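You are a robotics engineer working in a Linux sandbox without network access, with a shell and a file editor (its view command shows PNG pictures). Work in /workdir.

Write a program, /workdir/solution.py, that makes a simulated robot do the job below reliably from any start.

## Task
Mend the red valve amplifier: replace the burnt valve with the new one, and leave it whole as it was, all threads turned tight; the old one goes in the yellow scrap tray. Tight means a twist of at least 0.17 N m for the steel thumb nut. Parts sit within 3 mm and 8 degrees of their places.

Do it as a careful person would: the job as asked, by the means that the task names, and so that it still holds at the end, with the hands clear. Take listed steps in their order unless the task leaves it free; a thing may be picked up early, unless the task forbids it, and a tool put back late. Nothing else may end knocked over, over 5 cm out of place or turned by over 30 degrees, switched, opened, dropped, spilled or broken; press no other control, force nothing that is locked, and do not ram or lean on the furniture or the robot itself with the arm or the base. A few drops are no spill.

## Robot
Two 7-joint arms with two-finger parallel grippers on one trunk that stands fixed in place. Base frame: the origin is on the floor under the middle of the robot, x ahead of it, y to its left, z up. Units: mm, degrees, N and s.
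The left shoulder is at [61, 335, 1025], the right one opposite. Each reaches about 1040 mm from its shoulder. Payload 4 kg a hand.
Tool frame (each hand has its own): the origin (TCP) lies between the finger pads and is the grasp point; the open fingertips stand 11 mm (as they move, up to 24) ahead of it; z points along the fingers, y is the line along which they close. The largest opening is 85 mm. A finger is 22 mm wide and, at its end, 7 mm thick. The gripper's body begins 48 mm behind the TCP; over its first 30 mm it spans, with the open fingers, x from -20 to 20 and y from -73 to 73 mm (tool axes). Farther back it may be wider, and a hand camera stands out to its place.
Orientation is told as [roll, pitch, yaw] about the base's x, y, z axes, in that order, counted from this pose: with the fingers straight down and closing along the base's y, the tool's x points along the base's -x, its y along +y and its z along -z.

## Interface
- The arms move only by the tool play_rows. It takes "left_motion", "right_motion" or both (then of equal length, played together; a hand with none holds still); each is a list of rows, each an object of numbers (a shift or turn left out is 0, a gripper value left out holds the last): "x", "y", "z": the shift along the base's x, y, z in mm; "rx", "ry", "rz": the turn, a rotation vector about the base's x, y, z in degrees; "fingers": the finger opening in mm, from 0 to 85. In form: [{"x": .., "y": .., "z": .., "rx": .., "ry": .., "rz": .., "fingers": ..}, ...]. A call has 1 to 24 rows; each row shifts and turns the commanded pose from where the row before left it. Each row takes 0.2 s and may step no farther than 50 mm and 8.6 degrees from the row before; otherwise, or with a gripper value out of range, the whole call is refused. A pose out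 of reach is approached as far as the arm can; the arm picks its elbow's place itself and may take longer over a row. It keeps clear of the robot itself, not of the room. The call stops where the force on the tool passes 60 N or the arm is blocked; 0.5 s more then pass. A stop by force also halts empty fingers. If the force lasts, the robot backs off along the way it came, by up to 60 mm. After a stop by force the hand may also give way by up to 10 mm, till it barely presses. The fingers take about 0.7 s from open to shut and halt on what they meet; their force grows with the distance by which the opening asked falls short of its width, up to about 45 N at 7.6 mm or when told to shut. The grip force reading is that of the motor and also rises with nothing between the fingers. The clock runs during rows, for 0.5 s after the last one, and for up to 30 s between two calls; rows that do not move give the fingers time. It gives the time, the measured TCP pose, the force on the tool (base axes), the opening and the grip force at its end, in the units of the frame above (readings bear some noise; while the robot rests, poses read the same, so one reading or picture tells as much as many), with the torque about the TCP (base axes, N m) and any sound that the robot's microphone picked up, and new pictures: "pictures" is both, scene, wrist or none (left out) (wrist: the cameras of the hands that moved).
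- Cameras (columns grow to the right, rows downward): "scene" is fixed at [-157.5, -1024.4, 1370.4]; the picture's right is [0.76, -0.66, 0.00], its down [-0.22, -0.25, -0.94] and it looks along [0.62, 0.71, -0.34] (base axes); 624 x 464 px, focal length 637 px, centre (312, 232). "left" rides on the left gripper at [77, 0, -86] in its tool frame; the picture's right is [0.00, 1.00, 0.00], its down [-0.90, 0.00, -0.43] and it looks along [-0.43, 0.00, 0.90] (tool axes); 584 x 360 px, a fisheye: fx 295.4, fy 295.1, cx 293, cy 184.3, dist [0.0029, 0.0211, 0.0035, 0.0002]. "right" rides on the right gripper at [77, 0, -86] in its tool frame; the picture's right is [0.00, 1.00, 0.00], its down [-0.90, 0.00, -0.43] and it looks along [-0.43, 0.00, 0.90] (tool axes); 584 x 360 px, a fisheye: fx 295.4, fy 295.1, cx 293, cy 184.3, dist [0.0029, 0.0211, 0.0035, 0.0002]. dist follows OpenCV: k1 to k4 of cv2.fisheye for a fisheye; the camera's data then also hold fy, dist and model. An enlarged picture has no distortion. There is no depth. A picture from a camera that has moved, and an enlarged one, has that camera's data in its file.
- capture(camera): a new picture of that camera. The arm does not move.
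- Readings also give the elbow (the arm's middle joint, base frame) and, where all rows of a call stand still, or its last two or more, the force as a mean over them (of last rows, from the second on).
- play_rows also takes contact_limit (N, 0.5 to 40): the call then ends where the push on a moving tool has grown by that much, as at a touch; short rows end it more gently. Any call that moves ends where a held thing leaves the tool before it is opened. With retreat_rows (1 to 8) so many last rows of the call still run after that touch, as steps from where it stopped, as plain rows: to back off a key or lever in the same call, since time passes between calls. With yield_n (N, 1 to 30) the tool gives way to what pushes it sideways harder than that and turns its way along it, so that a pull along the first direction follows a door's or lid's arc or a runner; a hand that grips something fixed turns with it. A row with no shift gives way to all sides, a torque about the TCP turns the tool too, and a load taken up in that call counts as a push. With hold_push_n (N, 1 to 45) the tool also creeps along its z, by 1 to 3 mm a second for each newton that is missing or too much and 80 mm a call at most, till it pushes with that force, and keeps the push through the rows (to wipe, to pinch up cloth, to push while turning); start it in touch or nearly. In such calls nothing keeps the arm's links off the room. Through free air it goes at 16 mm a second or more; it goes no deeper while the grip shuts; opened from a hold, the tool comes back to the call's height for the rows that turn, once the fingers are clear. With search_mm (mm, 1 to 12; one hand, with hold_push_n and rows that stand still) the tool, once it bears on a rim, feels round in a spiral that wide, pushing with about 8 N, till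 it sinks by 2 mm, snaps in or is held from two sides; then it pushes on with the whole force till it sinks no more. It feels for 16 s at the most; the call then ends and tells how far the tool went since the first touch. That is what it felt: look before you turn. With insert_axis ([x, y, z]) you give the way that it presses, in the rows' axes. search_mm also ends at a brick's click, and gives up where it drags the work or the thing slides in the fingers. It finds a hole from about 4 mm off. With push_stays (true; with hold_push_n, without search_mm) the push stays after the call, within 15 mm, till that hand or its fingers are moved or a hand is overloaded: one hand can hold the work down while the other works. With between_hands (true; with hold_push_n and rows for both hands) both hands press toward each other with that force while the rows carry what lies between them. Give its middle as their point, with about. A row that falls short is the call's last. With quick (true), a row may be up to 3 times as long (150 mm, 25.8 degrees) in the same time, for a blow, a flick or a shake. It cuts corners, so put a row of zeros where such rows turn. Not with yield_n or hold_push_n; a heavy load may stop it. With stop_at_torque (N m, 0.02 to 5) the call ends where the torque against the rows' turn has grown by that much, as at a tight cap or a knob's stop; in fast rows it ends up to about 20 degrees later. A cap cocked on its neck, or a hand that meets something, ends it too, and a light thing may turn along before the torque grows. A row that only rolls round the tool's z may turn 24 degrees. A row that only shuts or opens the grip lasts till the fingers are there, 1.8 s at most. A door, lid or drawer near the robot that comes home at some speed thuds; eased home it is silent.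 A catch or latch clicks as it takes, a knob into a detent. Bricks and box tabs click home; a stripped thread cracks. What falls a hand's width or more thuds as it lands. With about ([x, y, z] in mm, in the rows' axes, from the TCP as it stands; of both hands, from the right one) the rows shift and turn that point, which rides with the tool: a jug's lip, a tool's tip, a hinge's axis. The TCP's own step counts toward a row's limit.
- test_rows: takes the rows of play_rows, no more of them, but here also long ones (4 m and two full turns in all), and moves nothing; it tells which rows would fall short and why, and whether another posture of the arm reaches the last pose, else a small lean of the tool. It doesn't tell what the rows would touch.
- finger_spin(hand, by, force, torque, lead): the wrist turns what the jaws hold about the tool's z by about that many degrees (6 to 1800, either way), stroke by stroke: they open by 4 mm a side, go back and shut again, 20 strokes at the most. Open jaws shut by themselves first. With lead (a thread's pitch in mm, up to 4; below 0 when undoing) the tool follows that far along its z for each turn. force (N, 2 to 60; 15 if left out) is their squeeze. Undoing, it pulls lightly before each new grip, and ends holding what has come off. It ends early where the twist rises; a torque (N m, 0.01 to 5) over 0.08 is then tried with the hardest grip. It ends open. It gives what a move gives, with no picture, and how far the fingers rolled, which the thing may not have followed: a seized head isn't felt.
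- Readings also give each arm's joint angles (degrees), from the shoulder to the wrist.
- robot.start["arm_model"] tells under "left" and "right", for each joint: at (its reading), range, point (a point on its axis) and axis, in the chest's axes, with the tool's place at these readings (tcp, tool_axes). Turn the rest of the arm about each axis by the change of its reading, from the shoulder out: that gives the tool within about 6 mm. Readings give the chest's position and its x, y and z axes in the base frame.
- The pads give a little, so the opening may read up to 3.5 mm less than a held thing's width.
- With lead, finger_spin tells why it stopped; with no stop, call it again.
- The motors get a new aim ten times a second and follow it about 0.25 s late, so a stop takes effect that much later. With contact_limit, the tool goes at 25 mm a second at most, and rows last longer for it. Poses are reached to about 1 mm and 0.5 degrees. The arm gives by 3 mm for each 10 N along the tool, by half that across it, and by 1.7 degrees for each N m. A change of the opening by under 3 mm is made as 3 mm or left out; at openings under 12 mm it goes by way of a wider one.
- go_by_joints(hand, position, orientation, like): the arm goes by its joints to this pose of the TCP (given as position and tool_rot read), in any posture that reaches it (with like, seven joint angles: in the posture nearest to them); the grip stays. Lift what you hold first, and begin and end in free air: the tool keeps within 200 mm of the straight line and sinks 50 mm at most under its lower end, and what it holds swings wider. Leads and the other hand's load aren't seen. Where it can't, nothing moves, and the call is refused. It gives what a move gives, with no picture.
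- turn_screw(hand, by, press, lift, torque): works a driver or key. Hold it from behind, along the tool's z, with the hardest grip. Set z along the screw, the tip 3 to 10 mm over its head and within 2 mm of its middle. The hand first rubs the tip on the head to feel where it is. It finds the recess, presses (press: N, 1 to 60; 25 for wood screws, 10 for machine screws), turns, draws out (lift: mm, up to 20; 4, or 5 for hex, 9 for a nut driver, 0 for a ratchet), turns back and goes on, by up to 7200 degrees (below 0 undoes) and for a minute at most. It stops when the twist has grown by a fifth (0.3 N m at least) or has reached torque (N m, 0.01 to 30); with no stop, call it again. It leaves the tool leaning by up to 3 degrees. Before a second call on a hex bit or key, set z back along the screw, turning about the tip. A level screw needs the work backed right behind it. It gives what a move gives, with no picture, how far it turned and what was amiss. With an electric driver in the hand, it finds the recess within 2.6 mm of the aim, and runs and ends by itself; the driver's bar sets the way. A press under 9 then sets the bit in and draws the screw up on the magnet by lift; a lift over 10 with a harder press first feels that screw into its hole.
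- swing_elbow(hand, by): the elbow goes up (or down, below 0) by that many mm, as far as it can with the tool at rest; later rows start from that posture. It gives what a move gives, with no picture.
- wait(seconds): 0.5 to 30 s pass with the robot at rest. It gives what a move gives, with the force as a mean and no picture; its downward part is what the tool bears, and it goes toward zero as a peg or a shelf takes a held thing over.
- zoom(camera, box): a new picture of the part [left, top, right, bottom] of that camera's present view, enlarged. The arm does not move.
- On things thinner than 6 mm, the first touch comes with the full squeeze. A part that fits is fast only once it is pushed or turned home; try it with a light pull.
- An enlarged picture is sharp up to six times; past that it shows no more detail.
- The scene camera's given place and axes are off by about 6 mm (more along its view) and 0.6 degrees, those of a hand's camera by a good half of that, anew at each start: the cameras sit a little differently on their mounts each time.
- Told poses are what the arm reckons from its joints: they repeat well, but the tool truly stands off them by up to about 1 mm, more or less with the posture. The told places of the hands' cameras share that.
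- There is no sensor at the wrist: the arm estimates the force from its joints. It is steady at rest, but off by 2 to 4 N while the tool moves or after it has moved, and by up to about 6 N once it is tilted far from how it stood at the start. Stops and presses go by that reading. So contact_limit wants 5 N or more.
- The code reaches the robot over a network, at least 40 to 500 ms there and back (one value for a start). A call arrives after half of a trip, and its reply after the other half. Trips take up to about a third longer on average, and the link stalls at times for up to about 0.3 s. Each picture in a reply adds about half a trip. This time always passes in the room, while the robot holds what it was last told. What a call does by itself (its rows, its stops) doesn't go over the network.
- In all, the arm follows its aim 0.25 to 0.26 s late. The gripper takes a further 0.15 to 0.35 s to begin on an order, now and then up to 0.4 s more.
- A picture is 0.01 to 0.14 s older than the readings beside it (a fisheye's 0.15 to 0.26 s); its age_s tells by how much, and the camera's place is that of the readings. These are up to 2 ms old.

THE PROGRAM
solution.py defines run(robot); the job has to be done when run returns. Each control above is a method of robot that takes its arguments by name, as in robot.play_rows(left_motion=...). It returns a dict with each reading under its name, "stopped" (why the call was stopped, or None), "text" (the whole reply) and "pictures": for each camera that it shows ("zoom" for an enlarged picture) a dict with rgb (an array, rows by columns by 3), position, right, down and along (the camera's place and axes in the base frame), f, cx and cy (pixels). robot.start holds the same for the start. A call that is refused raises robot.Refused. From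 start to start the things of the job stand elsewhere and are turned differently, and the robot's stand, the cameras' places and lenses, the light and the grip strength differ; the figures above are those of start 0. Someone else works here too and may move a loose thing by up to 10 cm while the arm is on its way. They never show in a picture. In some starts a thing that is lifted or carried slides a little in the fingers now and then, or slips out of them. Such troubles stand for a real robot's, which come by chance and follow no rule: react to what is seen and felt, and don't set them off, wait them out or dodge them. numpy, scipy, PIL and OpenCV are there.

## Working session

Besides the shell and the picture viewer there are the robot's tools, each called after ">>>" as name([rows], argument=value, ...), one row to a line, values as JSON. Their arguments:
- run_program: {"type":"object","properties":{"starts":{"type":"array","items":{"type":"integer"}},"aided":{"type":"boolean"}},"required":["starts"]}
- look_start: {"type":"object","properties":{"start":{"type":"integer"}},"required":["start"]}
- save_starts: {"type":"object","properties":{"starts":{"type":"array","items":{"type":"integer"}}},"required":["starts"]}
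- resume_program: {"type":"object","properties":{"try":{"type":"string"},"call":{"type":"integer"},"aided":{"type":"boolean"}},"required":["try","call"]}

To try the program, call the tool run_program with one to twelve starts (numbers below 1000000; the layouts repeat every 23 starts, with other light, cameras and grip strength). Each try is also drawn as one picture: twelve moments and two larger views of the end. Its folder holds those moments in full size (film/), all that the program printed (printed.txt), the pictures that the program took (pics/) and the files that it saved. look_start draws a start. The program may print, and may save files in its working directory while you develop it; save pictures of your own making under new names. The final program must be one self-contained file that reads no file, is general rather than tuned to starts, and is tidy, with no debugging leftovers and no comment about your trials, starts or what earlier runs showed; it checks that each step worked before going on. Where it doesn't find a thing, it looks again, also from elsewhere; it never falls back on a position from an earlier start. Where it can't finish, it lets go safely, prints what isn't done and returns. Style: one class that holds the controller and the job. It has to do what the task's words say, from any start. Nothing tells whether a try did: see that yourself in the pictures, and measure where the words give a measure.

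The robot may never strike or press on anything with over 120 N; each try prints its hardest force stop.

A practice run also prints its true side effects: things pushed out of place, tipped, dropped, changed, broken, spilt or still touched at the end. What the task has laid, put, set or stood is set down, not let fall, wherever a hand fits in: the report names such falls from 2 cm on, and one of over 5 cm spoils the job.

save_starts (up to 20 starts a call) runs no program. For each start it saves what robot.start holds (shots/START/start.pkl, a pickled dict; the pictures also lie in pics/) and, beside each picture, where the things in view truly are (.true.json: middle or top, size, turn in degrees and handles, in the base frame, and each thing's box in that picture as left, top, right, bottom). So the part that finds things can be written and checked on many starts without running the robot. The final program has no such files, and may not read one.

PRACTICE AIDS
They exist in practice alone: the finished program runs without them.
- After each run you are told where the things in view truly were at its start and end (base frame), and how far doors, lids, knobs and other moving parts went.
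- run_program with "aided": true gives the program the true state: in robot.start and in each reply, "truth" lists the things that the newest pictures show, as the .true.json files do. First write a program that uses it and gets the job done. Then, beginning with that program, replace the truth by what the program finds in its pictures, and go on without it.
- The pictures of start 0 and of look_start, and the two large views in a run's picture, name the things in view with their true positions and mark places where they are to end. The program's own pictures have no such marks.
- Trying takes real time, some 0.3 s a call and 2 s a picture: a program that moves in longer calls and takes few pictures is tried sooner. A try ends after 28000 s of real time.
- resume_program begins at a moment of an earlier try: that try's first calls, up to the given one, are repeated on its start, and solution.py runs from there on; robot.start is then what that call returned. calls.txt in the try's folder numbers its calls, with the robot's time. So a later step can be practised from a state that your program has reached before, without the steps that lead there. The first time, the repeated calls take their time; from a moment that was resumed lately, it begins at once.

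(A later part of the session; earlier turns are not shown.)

```bash
cd /workdir && sed -n 1,390p src/p4_job.py
```

```text
def middle(thing):
    return place(thing.pose, thing.kind.middle)


class Repair:
    """Moves the arms, keeps track of the things on the table, and does the job step by step.

    A step that goes wrong raises RuntimeError, and is then begun again from how things stand."""

    def __init__(self, robot):
        self.robot = robot
        self.state = dict(robot.start)
        self.heard, self.attempt, self.dice = '', 0, np.random.default_rng(0)
        self.shoulders = {hand: np.add(self.state['arm_model'][hand]['point'][1], self.state['chest position'])
                          for hand in HANDS}
        self.lenses = {hand: robot.start['pictures'][hand] for hand in HANDS}
        self.cameras = {hand: inv(self.tool(hand)) @ camera_pose(self.lenses[hand]) for hand in HANDS}
        self.mounts = {hand: frame() for hand in HANDS}
        self.hands, self.hand, self.held, self.grip = HANDS, None, None, None
        self.table, self.ground, self.margins, self.outline = TABLE_HEIGHT, None, None, None
        self.things = []
        self.amplifier = self.add('amplifier', AMPLIFIER, frame(), True)
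        self.guard = self.add('guard', GUARD, frame(), True)
        self.nuts = [self.add(f'{side} thumb nut', NUT, shift(x, 0, FLANGE), True)
                     for side, x in (('right', STUD_X), ('left', -STUD_X))]
        self.burnt = self.add('burnt valve', VALVE, SOCKET, True)
        self.new = self.add('new valve', VALVE, SOCKET)
        self.holder = self.add('valve holder', HOLDER)
        self.tray = self.add('scrap tray', TRAY)

    def add(self, name, kind, seat=None, seated=False, pose=None):
        thing = SimpleNamespace(name=name, kind=kind, seat=seat, seated=seated, pose=pose,
                                hand=None, origin=None, doubted=np.inf, strokes=0)
        self.things.append(thing)
        return thing

    def others(self, *but):
        return [thing for thing in self.things if thing.pose is not None and not any(thing is one for one in but)]

    # ------------------------------------------------------------ reach and room

    def tool(self, hand):
        rotation = Rotation.from_euler('xyz', self.state[hand + '_tool_rot'], degrees=True)
        return frame(rotation.as_matrix() @ DOWN, self.state[hand + '_position'])

    def whim(self, like):
        """Chance amounts that vary the choice among poses once a step has failed twice."""
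        return self.dice.random(np.shape(like)) * max(self.attempt - 1, 0) / 2

    def nearest_hand(self, point):
        return min(self.hands, key=lambda hand: norm(point - self.shoulders[hand]))

    def ease(self, hand, poses):
        """How far the arm stays from its limits at tool poses; below 0 where it does not reach."""
        margins = []
        for swivel in 5, 40:
            joints, stretch, elbow_ahead = posture(hand, self.shoulders[hand], poses, swivel)
            twist, bend, roll = np.moveaxis(joints[..., 4:], -1, 0)
            margins += [STRETCH - stretch, stretch - 330, elbow_ahead - 30, 140 - abs(twist),
                        3 * (112 - bend), 3 * (bend - 12), 168 - abs(roll)]
        return np.min(margins, 0)

    def within_reach(self, hand, poses):
        """The poses, drawn toward the shoulder as far as the arm's length asks."""
        span = where(poses) - WRIST * poses[..., :3, 2] - self.shoulders[hand]
        level = norm(span[..., :2], axis=-1)
        excess = np.maximum(0, level - np.sqrt(np.maximum(STRETCH ** 2 - span[..., 2] ** 2, 1)))
        return frame(position=-span * [1, 1, 0] * (excess / level)[..., None]) @ poses

    def gap(self, points, things):
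        gaps = [distance(thing.kind.solids, place(inv(thing.pose), points)) for thing in things]
        return np.min(gaps + [np.full(points.shape[:-1], 1000.)], 0)

    def room(self, poses, spheres, slack=0):
        """How far spheres that ride with the tool stay from all else; the table counts as slack farther."""
        centres = place(poses, spheres[:, :3])
        gaps = np.minimum(self.gap(centres, self.others(self.held)), centres[..., 2] - self.table + slack)
        return (gaps - spheres[:, 3]).min(-1)

    def load(self, hand):
        """The hand and what it holds as spheres in the tool's frame."""
        spheres = hand_spheres(self.state[hand + '_width'])
        if self.held is None:
            return spheres
        points = place(inv(self.grip), body_points(self.held.kind.solids))
        return np.r_[spheres, np.c_[points, np.zeros(len(points))]]

    def merit(self, hand, poses, kind):
        """How well the open hand can come down to each of the tool poses; -inf where it cannot."""
        ease = np.minimum(self.ease(hand, poses), self.ease(hand, shift(z=kind.lift) @ poses))
        room = np.where(ease > 0, 8., 0)
        for height in 0, 12, 30:
            open_ = room > 1
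            if open_.any():
                room[open_] = np.minimum(room[open_], self.room(
                    shift(z=height) @ poses[open_], hand_spheres(kind.width + 12), 4))
        return np.where(room > 1, np.minimum(ease, 30) / 30 + room / 4 + tilt(poses) / 120 + self.whim(room), -np.inf)

    # ------------------------------------------------------------ moving

    def call(self, control, **arguments):
        reply = getattr(self.robot, control)(**arguments)
        self.state.update(reply)
        self.heard += str(reply.get('heard', ''))
        if self.held is not None:
            thing = self.held
            thing.pose = self.tool(self.hand) @ inv(self.grip)
            if self.state[self.hand + '_width'] < thing.kind.width * .55:
                self.held = None
                if norm((middle(thing) - place(thing.origin, thing.kind.middle))[:2]) < 20:
                    thing.pose = thing.origin
                else:
                    thing.pose = shift(z=self.surface(middle(thing)) + 15 - middle(thing)[2]) @ thing.pose
                raise RuntimeError(f'the {thing.name} slipped out of the fingers')
        return reply

    def play(self, rows, **options):
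        """Play rows with the hand in use; gives the reason of a stop."""
        for first in range(0, len(rows), 24):
            stopped = self.call('play_rows', **{self.hand + '_motion': rows[first:first + 24]}, **options)['stopped']
            if stopped:
                return stopped

    def here(self):
        return self.tool(self.hand)

    def fingers(self, opening):
        self.play([{'fingers': float(opening)}, {}])

    def glide(self, goal, step=30, **options):
        return self.play(as_rows(self.here(), sweep(self.here(), goal, step)) + [{}], **options)

    def settle(self, goal):
        for _ in range(3):
            error = between(self.here(), goal)
            if norm(error[:3]) < .6 and norm(error[3:]) < .4:
                break
            self.glide(goal)

    def descend(self, goal, step):
        """Go down to a goal or to a touch; a stop that proves to be no touch is passed."""
        for _ in range(4):
            height = self.here()[2, 3]
            if not self.glide(goal, step, contact_limit=7) or height - self.here()[2, 3] < 1.5:
                break
        return self.here()[2, 3] - goal[2, 3]

    def rise(self, height, step=20):
        self.glide(self.within_reach(self.hand, shift(z=height) @ self.here()), step)

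    def use(self, hand):
        """Make a hand the one in use, with the other one out of the way."""
        if self.hand not in (None, hand):
            self.travel(self.rest(self.hand))
        self.hand = hand

    def rest(self, hand):
        x, y, _ = self.shoulders[hand]
        return shift(x + 480, y * 1.4, self.table + 270) @ pointing(np.sign(y) * 15, 20, 180)

    def jump(self, goal):
        """Go to a pose by the joints, into the arm's easiest posture."""
        like = posture(self.hand, self.shoulders[self.hand], goal, 20)[0]
        angles = Rotation.from_matrix(goal[:3, :3] @ DOWN).as_euler('xyz', degrees=True)
        self.call('go_by_joints', hand=self.hand, position=where(goal).tolist(), orientation=angles.tolist(),
                  like=like.tolist())

    def route(self, goal, level, extra_roll):
        """The legs of a way up to a level, across and down to a goal."""
        start = self.here()
        corners = [start] + [shift(z=max(0, level - pose[2, 3])) @ pose for pose in (start, goal)] + [goal]
        legs = [sweep(a, b, 35, extra_roll * (number == 1)) for number, (a, b) in enumerate(zip(corners, corners[1:]))]
        return [self.within_reach(self.hand, leg) for leg in legs]

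    def way(self, goal):
        """Rows that lead to a pose by the lowest way that is clear, or None where the arm cannot follow them."""
        spheres, start = self.load(self.hand), self.here()
        ends = np.minimum(self.room(np.array([start, goal]), spheres), 8) - 3
        for extra_roll in 0, 1:
            for level in np.arange(min(start[2, 3], goal[2, 3]), self.table + 400, 20):
                legs = self.route(goal, level, extra_roll)
                needs = ends[0], 16, ends[1]
                if all(self.room(leg, spheres).min() > need for leg, need in zip(legs, needs)):
                    break
            poses = np.concatenate(legs)
            trial = as_rows(start, poses[::-(len(poses) // 24 + 1)][::-1])
            if 'short' not in self.robot.test_rows(**{self.hand + '_motion': trial})['text']:
                return [row for begin, leg in zip([start, legs[0][-1], legs[1][-1]], legs)
                        for row in as_rows(begin, leg) + [{}]] + [{}]

    def contorted(self):
        """Whether the shoulder or the wrist has bent over backward."""
        angles = self.state[self.hand + '_joint angles']
        return min(angles[1], angles[5]) < 0

    def travel(self, goal):
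        """Go to a pose along a clear way, or else high over everything by the joints."""
        rows = self.way(goal)
        stopped = rows and self.play(rows)
        if not stopped and (not rows or self.contorted()):
            up, across, _ = self.route(goal, self.table + 290, 0)
            self.glide(up[-1])
            self.jump(across[-1])
            stopped = self.glide(goal)
        if stopped or norm(where(self.here()) - where(goal)) > 15:
            raise RuntimeError(f'the {self.hand} hand did not get there: {stopped}')

    # ------------------------------------------------------------ looking

    def picture(self, target=None, span=None):
        """A view from the hand in use: the whole one, or one enlarged to a span round a target."""
        hand, tool = self.hand, self.here()
        if span is None:
            picture = self.call('capture', camera=hand)['pictures'][hand]
        else:
            lens, point = self.lenses[hand], place(inv(tool @ self.cameras[hand]), target)
            size = np.array(lens['rgb'].shape[1::-1])
            half = min(lens['f'] * np.arctan(span / norm(point)), size[1] / 2 - 2)
            centre = np.clip(pixels(lens, point), half + 1, size - half - 1)
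            picture = self.call('zoom', camera=hand, box=[*(centre - half).tolist(), *(centre + half).tolist()])
            picture = picture['pictures']['zoom']
        spheres = hand_spheres(self.state[hand + '_width'])
        return as_view(picture, self.mounts[hand], np.c_[place(tool, spheres[:, :3]), spheres[:, 3]])

    def look(self, hand, target, span, side=0, roll=0, whole=False):
        """A view of a target from one side, with the hand leaning so that its shadow falls short."""
        hand = self.hand if self.held else hand
        self.use(hand)
        if not self.held and self.state[hand + '_width'] < 80:
            self.fingers(85)
        azimuth, lean, back = combinations(range(-90, 91, 15), range(20, 71, 5), range(0, 161, 40))
        poses = shift(*target) @ pointing(heading(target - self.shoulders[hand]) + azimuth, lean, 180 + roll)
        poses = poses @ shift(z=-back - np.clip(1.5 * span, 150, 300))
        cost = abs(azimuth - side) / 30 + abs(lean - 35) / 10 + back / 50 + 2 * self.whim(lean)
        cost += 100 * (self.ease(hand, poses) < 5)
        for index in np.argsort(cost)[:80]:
            if cost[index] < 100 and self.room(poses[index], self.load(hand)) > 25:
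                self.travel(poses[index])
                return self.picture(target, None if whole else span)
        raise RuntimeError(f'the {hand} hand cannot look there')

    def looks(self, hand, target, span):
        return [self.look(hand, target, span, side, side) for side in (-30, 30)]

    def base(self, point):
        """The thing on which another one would rest at a point; None on the bare table."""
        for thing in self.amplifier, self.tray:
            if thing.pose is not None:
                x, y, _ = place(inv(thing.pose), point)
                floor = thing.kind.solids[0]
                if abs(x - floor.x) < floor.a and abs(y - floor.y) < floor.b:
                    return thing

    def surface(self, point):
        base = self.base(point)
        return base.pose[2, 3] + max(base.kind.solids[0].top, 0) if base else self.table

    def assembly(self, thing):
        """The things that go with a thing, and the kind that they make together."""
        if thing is not self.amplifier:
            return [thing], thing.kind
        parts = [part for part in self.things if part.seated]
        return parts, AMPLIFIER._replace(solids=[solid for part in parts for solid in moved(part.kind.solids, part.seat)])

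    def fitted(self, kind, pose, views, others, doubt=(8, 8, .5, 0, 0, 8), about=None):
        """How well the views bear out a pose, and that pose laid onto them."""
        for search in max(kind.size / 16, 5 if about is None else 12), 1:
            sights = [sight(view, kind.solids, pose, others) for view in views]
            if min(len(points) for _, points, _ in sights) < 25:
                return 0, pose
            centre = shift(*np.concatenate([points for _, points, _ in sights]).mean(0))
            motion, _, support = align(sights, centre if about is None else about, doubt, search)
            pose = motion @ pose
            if support.mean() < .3:
                break
        return support.mean(), pose

    def spot(self, thing, views, centre, radius):
        """Find a thing near a centre in views; tells whether it is there."""
        parts, kind = self.assembly(thing)
        others = self.others(*parts)
        fits = [(0, None) if thing.pose is None else self.fitted(kind, thing.pose, views, others)]
        if thing.origin is not None and self.base(middle(thing)) is self.amplifier:
            fits += [self.fitted(kind, shift(z=z) @ thing.pose, views, others, (8, 8, 2, 3, 3, 8)) for z in (-7, 7, 14)]
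        if max(support for support, _ in fits) < SURE:
            surfaces = {self.table} | {self.surface(point) for point in chart(centre, radius, 0, 25).reshape(-1, 3)}
            for surface in surfaces if kind.grips is not None else [self.table]:
                for stances, height in kind.stances:
                    poses = seek(kind, shift(z=surface) @ stances, surface + height, views, centre, radius)
                    poses = [pose for pose in poses if self.plausible(kind, pose, surface, others)]
                    fits += [self.fitted(kind, pose, views, others) for pose in poses[:5]]
        support, pose = max(fits, key=lambda fit: fit[0])
        if support < SEEN:
            return False
        for part in parts:
            part.pose = pose @ part.seat if thing is self.amplifier else pose
        return True

    def plausible(self, kind, pose, surface, others):
        """Whether a thing could rest at a pose: on the table, on that surface, and within nothing else."""
        centre = place(pose, kind.middle)
        if self.outline is not None and cv2.pointPolygonTest(self.outline, centre[:2].tolist(), False) < 0:
            return False
        if kind.grips is not None and abs(self.surface(centre) - surface) > 2:
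            return False
        return self.gap(place(pose, body_points(kind.solids)), others).min() > -6

    def scan(self, thing, hand, centre, radius, focus=None):
        """Look for a thing from two sides; the new valve is sought together with its holder."""
        hand = hand or self.nearest_hand(centre)
        if focus is not None:
            return self.spot(thing, self.looks(hand, place(thing.pose, focus), 110), middle(thing), radius)
        if thing is not self.new:
            return self.spot(thing, self.looks(hand, centre, radius + thing.kind.size), centre, radius)
        views = self.looks(hand, centre, max(radius + VALVE.size, 100))
        last, self.new.pose = self.new.pose, None
        self.spot(self.holder, views, centre, max(radius, 90))
        support, pose = self.fitted(VALVE, self.holder.pose @ IN_HOLDER, views, self.others())
        self.new.pose = pose if support > SEEN else last
        return self.spot(self.new, views, centre, radius)

    def locate(self, thing, hand=None, focus=None, hint=None):
        """Find a thing afresh: where it was, then round about, and at last all over the table."""
        last = thing.pose
        if last is not None:
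            hint = middle(thing)
            if self.scan(thing, hand, hint, 25, focus):
                return
        areas = chart(hint, 600, self.table + 20, 200).reshape(-1, 3)
        areas = [area for area in sorted(areas, key=lambda area: norm(area - hint)) if self.worth_a_look(area)]
        for area in [hint] + areas:
            if self.scan(thing, None, area, 130) and self.scan(thing, hand, middle(thing), 25, focus):
                return
            thing.pose = last
        raise RuntimeError(f'the {thing.name} is nowhere to be seen')

    def worth_a_look(self, point):
        near = norm(point - self.shoulders[self.nearest_hand(point)]) < 950 and point[0] > 250
        return near and (self.margins is None or self.margin(chart(point, 80, 0, 40)).max() > 15)

    def check(self, thing, target):
        """Make sure, from where the hand is, that a thing has not been moved; one doubt at a place is enough."""
        parts, kind = self.assembly(thing)
        view = self.picture(target, min(kind.size + 20, 130))
        support, pose = self.fitted(kind, thing.pose, [view], self.others(*parts))
        drift = norm(place(pose, kind.middle) - middle(thing))
        if (support < .35 or drift > 6) and norm(thing.doubted - middle(thing)) > 5:
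            thing.doubted = middle(thing)
            raise RuntimeError(f'the {thing.name} seems to have been moved')

    def inspect(self):
        """Measure how the held thing sits in the fingers."""
        thing, tool = self.held, self.here()
        view = self.picture(middle(thing), thing.kind.size + 20)
        support, pose = self.fitted(thing.kind, thing.pose, [view], [], (3, .2, 2, .3, 3, .3), tool @ shift(z=14))
        if support > SEEN:
            thing.pose, self.grip = pose, inv(pose) @ tool

    # ------------------------------------------------------------ getting to know the table

    def survey(self):
        grid = chart((650, 0), 900, self.table + CHASSIS_HEIGHT, 10)
        redness = 0
        for picture in self.robot.start['pictures'].values():
            shown, bright, red, yellow = tints(as_view(picture, frame(), np.zeros((0, 4))), grid)
            redness += ndimage.gaussian_filter(1. * (shown & (bright > 50) & (red > .55) & (red > 2 * yellow)), 15)
        hint = grid[np.unravel_index(np.argmax(redness), redness.shape)]
        reach = {hand: norm(hint - self.shoulders[hand]) for hand in HANDS}
        self.hands = [hand for hand in HANDS if reach[hand] < min(reach.values()) + 250]
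        for self.hand in self.hands:
            self.jump(self.rest(self.hand))
        self.hand = None
        self.locate(self.amplifier, hint=hint)
        views = []
        for hand in sorted(self.hands, key=lambda hand: hand != self.hand):
            ends = [nut for nut in self.nuts if self.nearest_hand(middle(nut)) == hand]
            self.calibrate(hand, middle(min(self.nuts, key=lambda nut: norm(middle(nut) - self.shoulders[hand]))))
            for nut in ends:
                for beyond, side in (1.5, -20), (3.2, 20):
                    target = place(self.amplifier.pose, [nut.seat[0, 3] * beyond, 70, -CHASSIS_HEIGHT])
                    views.append(self.look(hand, target, 200, side, whole=True))
        tray = self.map_table(views)
        self.locate(self.tray, hint=tray)
        self.locate(self.holder, hint=place(self.amplifier.pose, [310, 40, 20 - CHASSIS_HEIGHT]))
        self.locate(self.new, hint=middle(self.holder))

    def calibrate(self, hand, target):
        """Learn how a camera sits on its hand, from views of the amplifier all round a target."""
```

```bash
cd /workdir && sed -n 390,770p src/p4_job.py; cat dev/hooks.py
```

```text
        """Learn how a camera sits on its hand, from views of the amplifier all round a target."""
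        parts, kind = self.assembly(self.amplifier)
        views = [self.look(hand, target, 115, side, roll) for side, roll in ((-45, -80), (0, 0), (45, 80))]
        sights = [sight(view, kind.solids, self.amplifier.pose, []) for view in views]
        motion, mount, support = align(sights, shift(*target), (10, 10, 1, 0, 0, 3), 14, MOUNT_DOUBT)
        if support.min() < SEEN:
            raise RuntimeError('the amplifier is not where it was')
        self.mounts[hand] = self.mounts[hand] @ mount
        for part in parts:
            part.pose = motion @ part.pose
        self.table = self.amplifier.pose[2, 3] - CHASSIS_HEIGHT

    def map_table(self, views):
        """Note where the table is bare and where cloth lies; gives the place that looks most like the tray."""
        self.ground = chart(middle(self.amplifier), 900, self.table, 5)
        near = norm(self.ground - middle(self.amplifier), axis=2) < 450
        bare, blue, yellow = np.zeros((3,) + near.shape, bool)
        for view in views:
            shown, bright, warm, golden = tints(view, self.ground)
            shown &= norm(self.ground - where(view.pose), axis=2) < 2 * (view.pose[2, 3] - self.table)
            wood = shown & near & (bright > 70) & (abs(warm - .3) < .2) & (abs(golden - .5) < .4)
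            bright, warm, golden = (values - np.median(values[wood]) for values in (np.log(bright + 5), warm, golden))
            bare |= shown & (bright > -.75) & (abs(warm) < .17) & (abs(golden + .05) < .3)
            blue |= shown & (bright > -1.2) & (warm + golden < -1.2)
            yellow |= shown & (bright > -.6) & (golden > .35) & (warm < 0)
        labels, _ = ndimage.label(ndimage.binary_opening(ndimage.median_filter(bare, 3), iterations=2))
        self.margins = 5 * ndimage.distance_transform_edt(labels == np.bincount(labels[labels > 0]).argmax())
        self.outline = cv2.convexHull(self.ground[self.margins > 0][:, :2].astype(np.float32))
        labels, count = ndimage.label(ndimage.binary_opening(blue & (self.margins == 0), iterations=2))
        for label in range(1, count + 1):
            (x, y), (a, b), angle = cv2.minAreaRect(self.ground[labels == label][:, :2].astype(np.float32))
            cloth = Kind([Solid(0, 0, a / 2 + 5, b / 2 + 5, 0, 65)], (0, 0, 0), max(a, b) / 2, [])
            self.add('cloth', cloth, pose=shift(x, y, self.table) @ turn('z', angle))
        yellowness = ndimage.gaussian_filter(1. * yellow, 10)
        return self.ground[np.unravel_index(np.argmax(yellowness), yellowness.shape)]

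    def margin(self, points):
        """How far points lie inside the bare part of the table."""
        cells = np.round((points[..., :2] - self.ground[0, 0, :2]) / 5).astype(int).clip(0, len(self.margins) - 1)
        return self.margins[cells[..., 1], cells[..., 0]]

    def parking(self, thing, hands):
        """The aim of putting a thing on a free place of the table within reach of one of the hands."""
        kind = thing.kind
        if kind is GUARD:
            stances = headings(15)
        elif kind is NUT and tilt(thing.pose) < 135:
            stances = headings(30)
        else:
            stances = kind.stances[kind is NUT][0][::3]
        spots = self.ground[::7, ::7][self.margins[::7, ::7] > 30]
        spots = spots[np.min([norm(spots - self.shoulders[hand], axis=1) for hand in hands], 0) < 765]
        goals = (frame(position=spots)[:, None] @ stances).reshape(-1, 4, 4)
        outline = body_points([part._replace(top=part.foot) for part in kind.solids])
        margin = self.margin(place(goals, outline)).min(1)
        goals, margin = goals[margin > 25], margin[margin > 25]
        gap = self.gap(place(goals, outline), self.others(thing)).min(1)
        worth = np.minimum(gap, 100) / 40 + np.minimum(margin, 80) / 40 - norm(where(goals) - middle(thing), axis=1) / 250
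        if kind is GUARD:
            worth -= abs(wrapped(heading(goals[:, :3, 0]) - heading(thing.pose[:3, 0]))) / 90
        return Aim(goals[gap > 25], self.hands, kind.grips, worth[gap > 25])

    # ------------------------------------------------------------ taking and putting

    def best_grasp(self, thing, aim):
        """The hand, the spin of a thing and the grip that take it best for an aim, or None."""
        kind, best, choice = thing.kind, -np.inf, None
        for hand in aim.hands:
            take = self.merit(hand, thing.pose @ kind.spins[:, None] @ aim.grips, kind)
            usable = np.flatnonzero(take.max(0) > -np.inf)
            pose, thing.pose = thing.pose, None
            put = self.merit(hand, aim.goals[:, None] @ aim.grips[usable], kind) + np.reshape(aim.worth, (-1, 1))
            thing.pose = pose
            for index, total in zip(usable, take.max(0)[usable] + put.max(0, initial=-np.inf)):
                if total > best:
                    best, choice = total, (hand, kind.spins[take[:, index].argmax()], aim.grips[index])
        return choice

    def take(self, thing, aim):
        choice = self.best_grasp(thing, aim)
        if choice is None:
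            raise RuntimeError(f'there is no way to take the {thing.name}')
        hand, spin, grip = choice
        self.grasp(thing, hand, thing.pose @ spin @ grip)
        self.lift(thing, thing.pose @ spin)

    def grasp(self, thing, hand, pose):
        """Come down over a thing and shut the fingers on it."""
        self.use(hand)
        self.travel(shift(z=thing.kind.lift) @ pose)
        self.check(self.amplifier if thing.seated else thing, middle(thing))
        self.fingers(thing.kind.width + 12)
        self.descend(shift(z=35) @ pose, 8)
        self.settle(shift(z=35) @ pose)
        if self.descend(pose, 4) > 3:
            raise RuntimeError(f'the fingers met something on their way down to the {thing.name}')
        self.fingers(0)
        if abs(self.state[hand + '_width'] - thing.kind.width) > 4:
            raise RuntimeError(f'the fingers missed the {thing.name}')

    def lift(self, thing, pose):
        """Lift the gripped thing from its pose."""
        tool = self.here()
        offset = place(inv(tool) @ pose, thing.kind.middle)[1]
        self.held, self.grip = thing, inv(pose) @ tool @ shift(y=offset)
        thing.origin, thing.seated, thing.hand = pose, False, self.hand
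        self.glide(shift(z=24) @ tool, 4)
        self.glide(shift(z=thing.kind.lift) @ tool, 15)

    def lower(self, aim, near=12):
        """Bring the held thing down onto the best goal of an aim; gives that goal."""
        thing, poses = self.held, aim.goals @ self.grip
        merit = self.merit(self.hand, poses, thing.kind) + aim.worth
        merit -= [norm(between(self.here(), pose)[3:]) / 360 for pose in poses]
        if merit.max(initial=-np.inf) == -np.inf:
            raise RuntimeError(f'there is no way to put the {thing.name} down')
        goal = aim.goals[merit.argmax()]
        self.travel(shift(z=thing.kind.lift) @ goal @ self.grip)
        thing.origin = goal
        base = self.base(place(goal, thing.kind.middle))
        if base:
            self.check(base, where(goal))
        self.inspect()
        self.settle(shift(z=thing.kind.lift) @ goal @ self.grip)
        if self.descend(shift(z=near) @ goal @ self.grip, 8) < 3:
            self.settle(shift(z=near) @ goal @ self.grip)
            self.descend(shift(z=-8) @ goal @ self.grip, 2.5)
        return goal

    def too_high(self, goal):
        return middle(self.held)[2] - place(goal, self.held.kind.middle)[2]

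    def feel_in(self, width):
        """Feel round with the held thing, which bears on a rim, till it sinks in."""
        self.play([{}] * 4, hold_push_n=8, search_mm=width, insert_axis=[0, 0, -1])

    def release(self):
        kind, self.held = self.held.kind, None
        self.fingers(kind.width + 12)
        self.rise(kind.lift)

    def set_down(self, aim):
        goal = self.lower(aim)
        if self.too_high(goal) > 6:
            self.margins[norm(self.ground - where(goal), axis=2) < self.held.kind.size] = 0
            raise RuntimeError(f'something is in the way of the {self.held.name}')
        self.release()

    def fetch(self, thing, aim):
        """Have a thing in hand for an aim, making it easier to take first where that is needed."""
        if self.held is thing:
            return
        for _ in range(3):
            self.locate(thing, thing.hand)
            if self.best_grasp(thing, aim):
                break
            shunt = self.holder_aside(aim) if thing is self.new and not self.holder.hand else None
            shunted, shunt = (self.holder, shunt) if shunt else (thing, self.parking(thing, aim.hands))
            self.take(shunted, shunt)
            self.set_down(shunt)
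        self.take(thing, aim)

    def holder_aside(self, aim):
        """The aim of moving the holder a little, so that the new valve can be taken for its aim; or None."""
        home, options = self.holder.pose, []
        for aside in where(headings(30) @ shift(x=30)):
            self.holder.pose = shift(*aside) @ home
            gap = self.gap(place(self.holder.pose, body_points(HOLDER.solids)), self.others(self.holder)).min()
            if gap > 4 and self.best_grasp(self.new, aim):
                options.append((self.holder.pose, gap / 10))
        self.holder.pose = home
        if options:
            goals, worth = map(np.array, zip(*options))
            return Aim(goals, self.hands, HOLDER.grips, worth)

    def park(self, thing):
        """Put a thing on a free place of the table."""
        if self.held is not thing:
            if thing.seated:
                self.locate(self.amplifier, focus=where(thing.seat))
            else:
                self.locate(thing, thing.hand)
                if self.base(middle(thing)) is None and tilt(thing.pose) < 10:
                    return
            self.take(thing, self.parking(thing, self.hands))
        self.set_down(self.parking(thing, [self.hand]))

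    # ------------------------------------------------------------ the thumb nuts

    def nut_grasp(self, nut):
        """Look at a nut's stud; gives the hand and its pose, in the middle of a stroke, that turn the nut best."""
        def best(hands):
            poses = self.amplifier.pose @ nut.seat @ shift(z=THREAD) @ NUT.grips[:2]
            strokes = poses[:, None] @ turn('z', np.array([-STROKE, 0, STROKE]) / 2)
            ease = {(hand, index): self.ease(hand, strokes[index]).min() for hand in hands for index in range(2)}
            hand, index = max(ease, key=ease.get)
            return hand, poses[index]

        hand, _ = best([self.hand] if self.held else self.hands)
        self.locate(self.amplifier, hand, where(nut.seat))
        return best([hand])

    def strokes(self, nut, sense, count):
        """Turn the gripped nut by so many strokes; sense 1 tightens. With none, turn it to a stroke's end."""
        onward = [{'rz': -sense * STROKE / 3, 'z': -sense * .25}] * 3
        back = [{key: -value for key, value in row.items()} for row in onward]
        stroke = [{'fingers': NUT.width + 8.}] + back + [{'fingers': 0.}] + onward
        stopped = self.play(stroke * count or [{'rz': -sense * STROKE / 4}] * 2)
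        nut.strokes -= sense * count
        if stopped or abs(self.state[self.hand + '_width'] - NUT.width) > 4:
            raise RuntimeError(f'the {nut.name} cannot be turned: {stopped}')

    def comes_off(self, nut):
        """Whether the gripped nut follows a light pull; it is then lifted."""
        height = self.here()[2, 3]
        self.play([{'z': 4.}, {}, {}])
        if self.here()[2, 3] - height > 2.5:
            self.lift(nut, self.here() @ inv(NUT.grips[0]))
            return True
        self.play([{'z': -4.}])

    def remove_nut(self, nut):
        if nut.seated:
            self.grasp(nut, *self.nut_grasp(nut))
            self.strokes(nut, -1, 0)
            for _ in range(30):
                self.strokes(nut, -1, 3)
                if self.comes_off(nut):
                    break
            else:
                raise RuntimeError(f'the {nut.name} does not come off')
        self.park(nut)

    def fit_nut(self, nut):
        hand, pose = self.nut_grasp(nut)
        if nut.seated:
            self.grasp(nut, hand, pose)
        else:
            self.start_nut(nut, Aim((pose @ inv(NUT.grips[0]))[None], [hand], NUT.grips[:1]))
        self.strokes(nut, 1, 0)
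        self.strokes(nut, 1, 6)
        if self.comes_off(nut):
            nut.strokes += 6
            raise RuntimeError(f'the thread of the {nut.name} did not catch')
        self.tighten(nut)
        self.rise(NUT.lift)

    def start_nut(self, nut, aim):
        """Set a nut on its stud and keep it gripped."""
        self.fetch(nut, aim)
        goal = self.lower(aim, near=14)
        if self.too_high(goal) > 3:
            self.feel_in(5)
        if self.too_high(goal) > 3.5 or norm(where(nut.pose) - where(goal)) > 7:
            raise RuntimeError(f'the {nut.name} missed its stud')
        self.held, nut.seated, nut.pose = None, True, self.amplifier.pose @ nut.seat

    def tighten(self, nut):
        """Run a nut down till it has borne a firm twist twice; the twist is what is gone once the fingers open."""
        firm = 0
        for _ in range(50):
            self.strokes(nut, 1, 3 if nut.strokes > 6 and not firm else 1)
            twist = self.state[self.hand + '_ft_torque'][2]
            self.fingers(NUT.width + 8)
            firm = firm + 1 if twist - self.state[self.hand + '_ft_torque'][2] > TIGHT else 0
            if firm == 2:
                return
        raise RuntimeError(f'the {nut.name} does not get tight')

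    # ------------------------------------------------------------ the valves and the guard

    def scrapped(self):
        """Whether the burnt valve is seen to lie in the tray."""
        self.locate(self.tray)
        if self.burnt.seated or self.held:
            return False
        self.locate(self.burnt)
        return self.base(middle(self.burnt)) is self.tray and middle(self.burnt)[2] < self.table + 26

    def scrap_valve(self):
        if self.scrapped():
            return
        aim = Aim(self.tray.pose @ shift(z=TRAY_FLOOR) @ VALVE.stances[0][0], self.hands, VALVE.grips)
        if self.burnt.seated:
            self.locate(self.amplifier, self.nearest_hand(middle(self.tray)), where(SOCKET))
            self.take(self.burnt, aim)
        self.fetch(self.burnt, aim)
        self.set_down(aim)
        if not self.scrapped():
            raise RuntimeError('the burnt valve is not in the tray')

    def fit_valve(self):
        self.locate(self.amplifier, self.nearest_hand(middle(self.new)), where(SOCKET))
        aim = Aim(self.amplifier.pose @ SOCKET @ VALVE.spins, self.hands, VALVE.grips)
        self.fetch(self.new, aim)
        self.heard = ''
        goal = self.lower(aim, near=20)
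        if self.too_high(goal) > 8:
            self.feel_in(5)
        if self.too_high(goal) < 8 and 'snap' not in self.heard:
            self.play([{'z': -1.}] * 20, contact_limit=26)
        if 'snap' not in self.heard.rpartition('pop')[2]:
            raise RuntimeError('the new valve did not go home')
        self.release()
        if 'snap' not in self.heard.rpartition('pop')[2]:
            raise RuntimeError('the new valve came out again')
        self.new.seated, self.new.pose = True, self.amplifier.pose @ SOCKET

    def fit_guard(self):
        self.locate(self.amplifier, self.guard.hand)
        aim = Aim(self.amplifier.pose[None], self.hands, GUARD.grips)
        self.fetch(self.guard, aim)
        goal = self.lower(aim, near=24)
        if 5 < self.too_high(goal) < 18:
            self.feel_in(4)
        if self.too_high(goal) > 5:
            raise RuntimeError('the guard missed its studs')
        self.release()
        self.locate(self.guard, self.hand)
        if norm(middle(self.guard) - place(goal, GUARD.middle)) > 6:
            raise RuntimeError('the guard does not sit on its studs')
        self.guard.seated = True

    # ------------------------------------------------------------ the job

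    def recover(self, start_over):
        """Get clear after a mishap; a thing in hand is kept unless the step is to start over."""
        if self.hand is None:
            return
        if self.held is None:
            self.fingers(min(self.state[self.hand + '_width'] + 12, 85))
        self.rise(self.held.kind.lift if self.held else 50)
        if self.held and (start_over or self.held is self.holder):
            self.park(self.held)

    def persist(self, step, *arguments):
        for self.attempt in range(9):
            try:
                if self.attempt:
                    self.recover(self.attempt % 3 == 0)
                step(*arguments)
                return True
            except (RuntimeError, self.robot.Refused) as mishap:
                print(f'{mishap}')
        return False

    def steps(self):
        return [('look over the table', self.survey),
                *((f'take off the {nut.name}', self.remove_nut, nut) for nut in self.nuts),
                ('take off the guard', self.park, self.guard),
                ('lay the burnt valve in the tray', self.scrap_valve),
                ('fit the new valve', self.fit_valve),
                ('put the guard back', self.fit_guard),
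                *((f'screw the {nut.name} tight', self.fit_nut, nut) for nut in self.nuts)]

    def finish(self):
        if self.held:
            self.park(self.held)
        if self.hand:
            self.travel(self.rest(self.hand))

    def run(self):
        steps = self.steps()
        while steps and self.persist(*steps[0][1:]):
            steps.pop(0)
        self.persist(self.finish)
        print('Not done: ' + '; '.join(step[0] for step in steps) if steps else 'The amplifier is mended.')


def run(robot):
    Repair(robot).run()


# ================= dev hooks
import pickle, time, builtins, traceback, os
np.set_printoptions(precision=1, suppress=True, linewidth=200)
_log = open('log.txt', 'a', buffering=1)
def log(*a): _log.write(' '.join(map(str, a)) + '\n')
def print(*a):
    log('!!', *a)
    if a[0].startswith(('Not done', 'The amp')): builtins.print(a[0][:50])
NAMES = {'amplifier': 'red valve amplifier', 'guard': 'black valve guard', 'right thumb nut': 'steel thumb nut', 'left thumb nut': 'steel thumb nut', 'burnt valve': 'burnt valve', 'new valve': 'new valve', 'valve holder': 'wooden valve holder', 'scrap tray': 'yellow scrap tray'}
CENTRE = {'amplifier': (0, 29, 3), 'guard': (0, 0, 44), 'valve holder': (0, 0, 12.5), 'scrap tray': (0, 0, 15)}
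class Dev(Repair):
    calls = 0; npic = 0; events = []
    def error(s, thing):
        if thing.pose is None: return None
        c = place(thing.pose, CENTRE.get(thing.name, thing.kind.middle))
        T = [t for t in s.state.get('truth') or [] if t['name'] == NAMES.get(thing.name) and 'centre' in t]
        if not T: return c
        t = min(T, key=lambda t: norm(c - t['centre']))
        return f"at {c} err {c - t['centre']} yaw {heading(thing.pose[:3, 0]):.1f}/{t['yaw']} tilt {tilt(thing.pose):.1f}/{t['tilt']}"
    def call(s, control, **a):
        before = s.state[(s.hand or 'left') + '_joint angles']
        try: r = super().call(control, **a)
        finally:
            s.calls += 1
            if s.state.get('stopped') and control not in ('zoom', 'capture'): log('    stop', s.state['stopped'].split(';')[0].replace('the force on the tool changed by as much as was asked', 'touch')[8:120], where(s.here()), s.state[s.hand + '_contact_force'], s.state['time_s'])
        if r.get('heard'): log('    heard', r['heard'], s.state['time_s'])
        if control == 'go_by_joints': log('    jump', np.round(before), np.round(s.state[s.hand + '_joint angles']))
        return r
    def picture(s, *a):
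        v = super().picture(*a); v.n = s.npic; s.npic += 1
        os.makedirs('v', exist_ok=True)
        p = dict(v.lens); p['rgb'] = cv2.imencode('.png', p['rgb'])[1]
        pickle.dump(dict(pic=p, pose=v.pose, tool=s.here(), hand=s.hand, width=s.state[s.hand + '_width'], truth=s.state.get('truth'), held=s.held and s.held.name, grip=s.grip,
                         things={t.name: (t.pose, t.seated) for t in s.things}), open(f'v/{v.n}.pkl', 'wb'))
        return v
    def fitted(s, *a, **k):
        r = super().fitted(*a, **k); s.fits.append(round(float(r[0]), 2)); return r
    fits = []
    def spot(s, thing, views, centre, radius):
        t = time.process_time(); r = super().spot(thing, views, centre, radius)
        log(f'  spot {thing.name} r{radius} {s.hand} views', [v.n for v in views], r, s.fits, s.error(thing), f'cpu {time.process_time() - t:.1f}'); s.fits = []
        return r
    def inspect(s):
        g = s.grip
        before = s.held.pose; super().inspect(); after = s.held.pose
        s.held.pose = before; e0 = s.error(s.held); s.held.pose = after
        log('  inspect', s.held.name, 'view', s.npic - 1, s.fits, 'change', between(inv(g), inv(s.grip)), '\n     was', e0, '\n     now', s.error(s.held)); s.fits = []
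    def calibrate(s, hand, target):
        super().calibrate(hand, target); log('  calibrate', hand, between(frame(), s.mounts[hand]), s.error(s.guard))
    def best_grasp(s, thing, aim):
        t = time.process_time(); r = super().best_grasp(thing, aim)
        if r: g = r[2]; log('  grasp', thing.name, r[0], 'lean', round(180 - tilt(g)), 'camera', 'top' if g[2, 0] > 0 else 'below', 'h', round(place(g, [0, 0, 16])[2]), 'tool lean', round(180 - tilt(thing.pose @ r[1] @ g)), f'cpu {time.process_time() - t:.1f}')
        else: log('  no grasp', thing.name)
        return r
    def check(s, thing, target):
        try: super().check(thing, target)
        finally: log('  check', thing.name, 'view', s.npic - 1, s.fits, s.error(thing)); s.fits = []
    def lower(s, *a, **k):
        r = super().lower(*a, **k); log('  lowered', s.held.name, round(s.too_high(r), 1), where(r), 'joints', np.round(s.state[s.hand + '_joint angles']), 't', s.state['time_s']); return r
    def feel_in(s, w):
        a = s.here(); t = s.state['time_s']; super().feel_in(w); log('  felt', between(a, s.here()), 'F', s.state[s.hand + '_contact_force'], 'dt', round(s.state['time_s'] - t))
    def lift(s, thing, pose):
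        log('  lift', thing.name, s.hand, 'strokes', thing.strokes, 'width', s.state[s.hand + '_width'], 'force', s.state[s.hand + '_grasp_force'], 'joints', np.round(s.state[s.hand + '_joint angles']), 't', s.state['time_s']); super().lift(thing, pose)
    def release(s):
        log('  release', s.held.name, middle(s.held), 'F', s.state[s.hand + '_contact_force']); super().release()
    def tighten(s, nut):
        s.tw = []
        try: super().tighten(nut)
        finally: log('  tighten', ' '.join(s.tw), 'z', round(s.here()[2, 3], 1)); s.tw = None
        s.picture(middle(nut), 40); log('  tight', s.error(nut))
    tw = None
    def fingers(s, o):
        T = s.state[s.hand + '_ft_torque'][2]; w = s.state[s.hand + '_width']; super().fingers(o)
        if s.tw is not None: s.tw.append(f"{min(n.strokes for n in s.nuts if n.seated and norm(middle(n) - where(s.here())) < 60)}:{T - s.state[s.hand + '_ft_torque'][2]:.2f}")
    def persist(s, step, *a):
        s.fits = []
        log(f"== {step.__name__} {[t.name for t in a]} t {s.state['time_s']} cpu {time.process_time():.0f} wall {time.time() - s.t0:.0f}")
        s.save(step.__name__)
        return super().persist(step, *a)
    def save(s, tag):
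        d = {k: v for k, v in s.__dict__.items() if k not in ('robot', 'state', 'lenses')}
        pickle.dump(dict(d, time=s.state['time_s'], lenses={h: dict(l) for h, l in s.lenses.items()}, shoulders=s.shoulders, kinds=None,
                         things=[dict(vars(t), kind=None if t.name != 'cloth' else [tuple(p) for p in t.kind.solids]) for t in s.things], **{k: None for k in ('amplifier', 'guard', 'nuts', 'burnt', 'new', 'holder', 'tray', 'held')}), open(f'state{s.stepno}.pkl', 'wb'))
        s.stepno += 1
    stepno = 0
    def restore(s, path):
        d = pickle.load(open(path, 'rb'))
        for k in ('mounts', 'hands', 'hand', 'table', 'ground', 'margins', 'outline', 'lenses', 'cameras', 'stepno'): setattr(s, k, d.get(k))
        for k, t in enumerate(d['things']):
            if t['name'] == 'cloth': s.add('cloth', Kind([Solid(*p) for p in t['kind']], (0, 0, 0), 100, []), pose=t['pose'])
            else: vars(s.things[k]).update({a: b for a, b in t.items() if a != 'kind'})
    def steps(s): return super().steps()[s.stepno:LAST]
def run(robot):
    if RESUME:
        d = pickle.load(open(RESUME, 'rb')); robot.start.setdefault('pictures', {}).update(d['lenses'])
        if 'arm_model' not in robot.start: robot.start['arm_model'] = {h: {'point': [0, d['shoulders'][h] - robot.start['chest position']]} for h in HANDS}
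    j = Dev(robot); j.t0 = time.time()
    if RESUME: j.restore(RESUME)
    try: j.run()
    except Exception: log('!! CRASH', traceback.format_exc()); builtins.print('CRASH')
    log('end', j.state['time_s'], 'wall', round(time.time() - j.t0))
```

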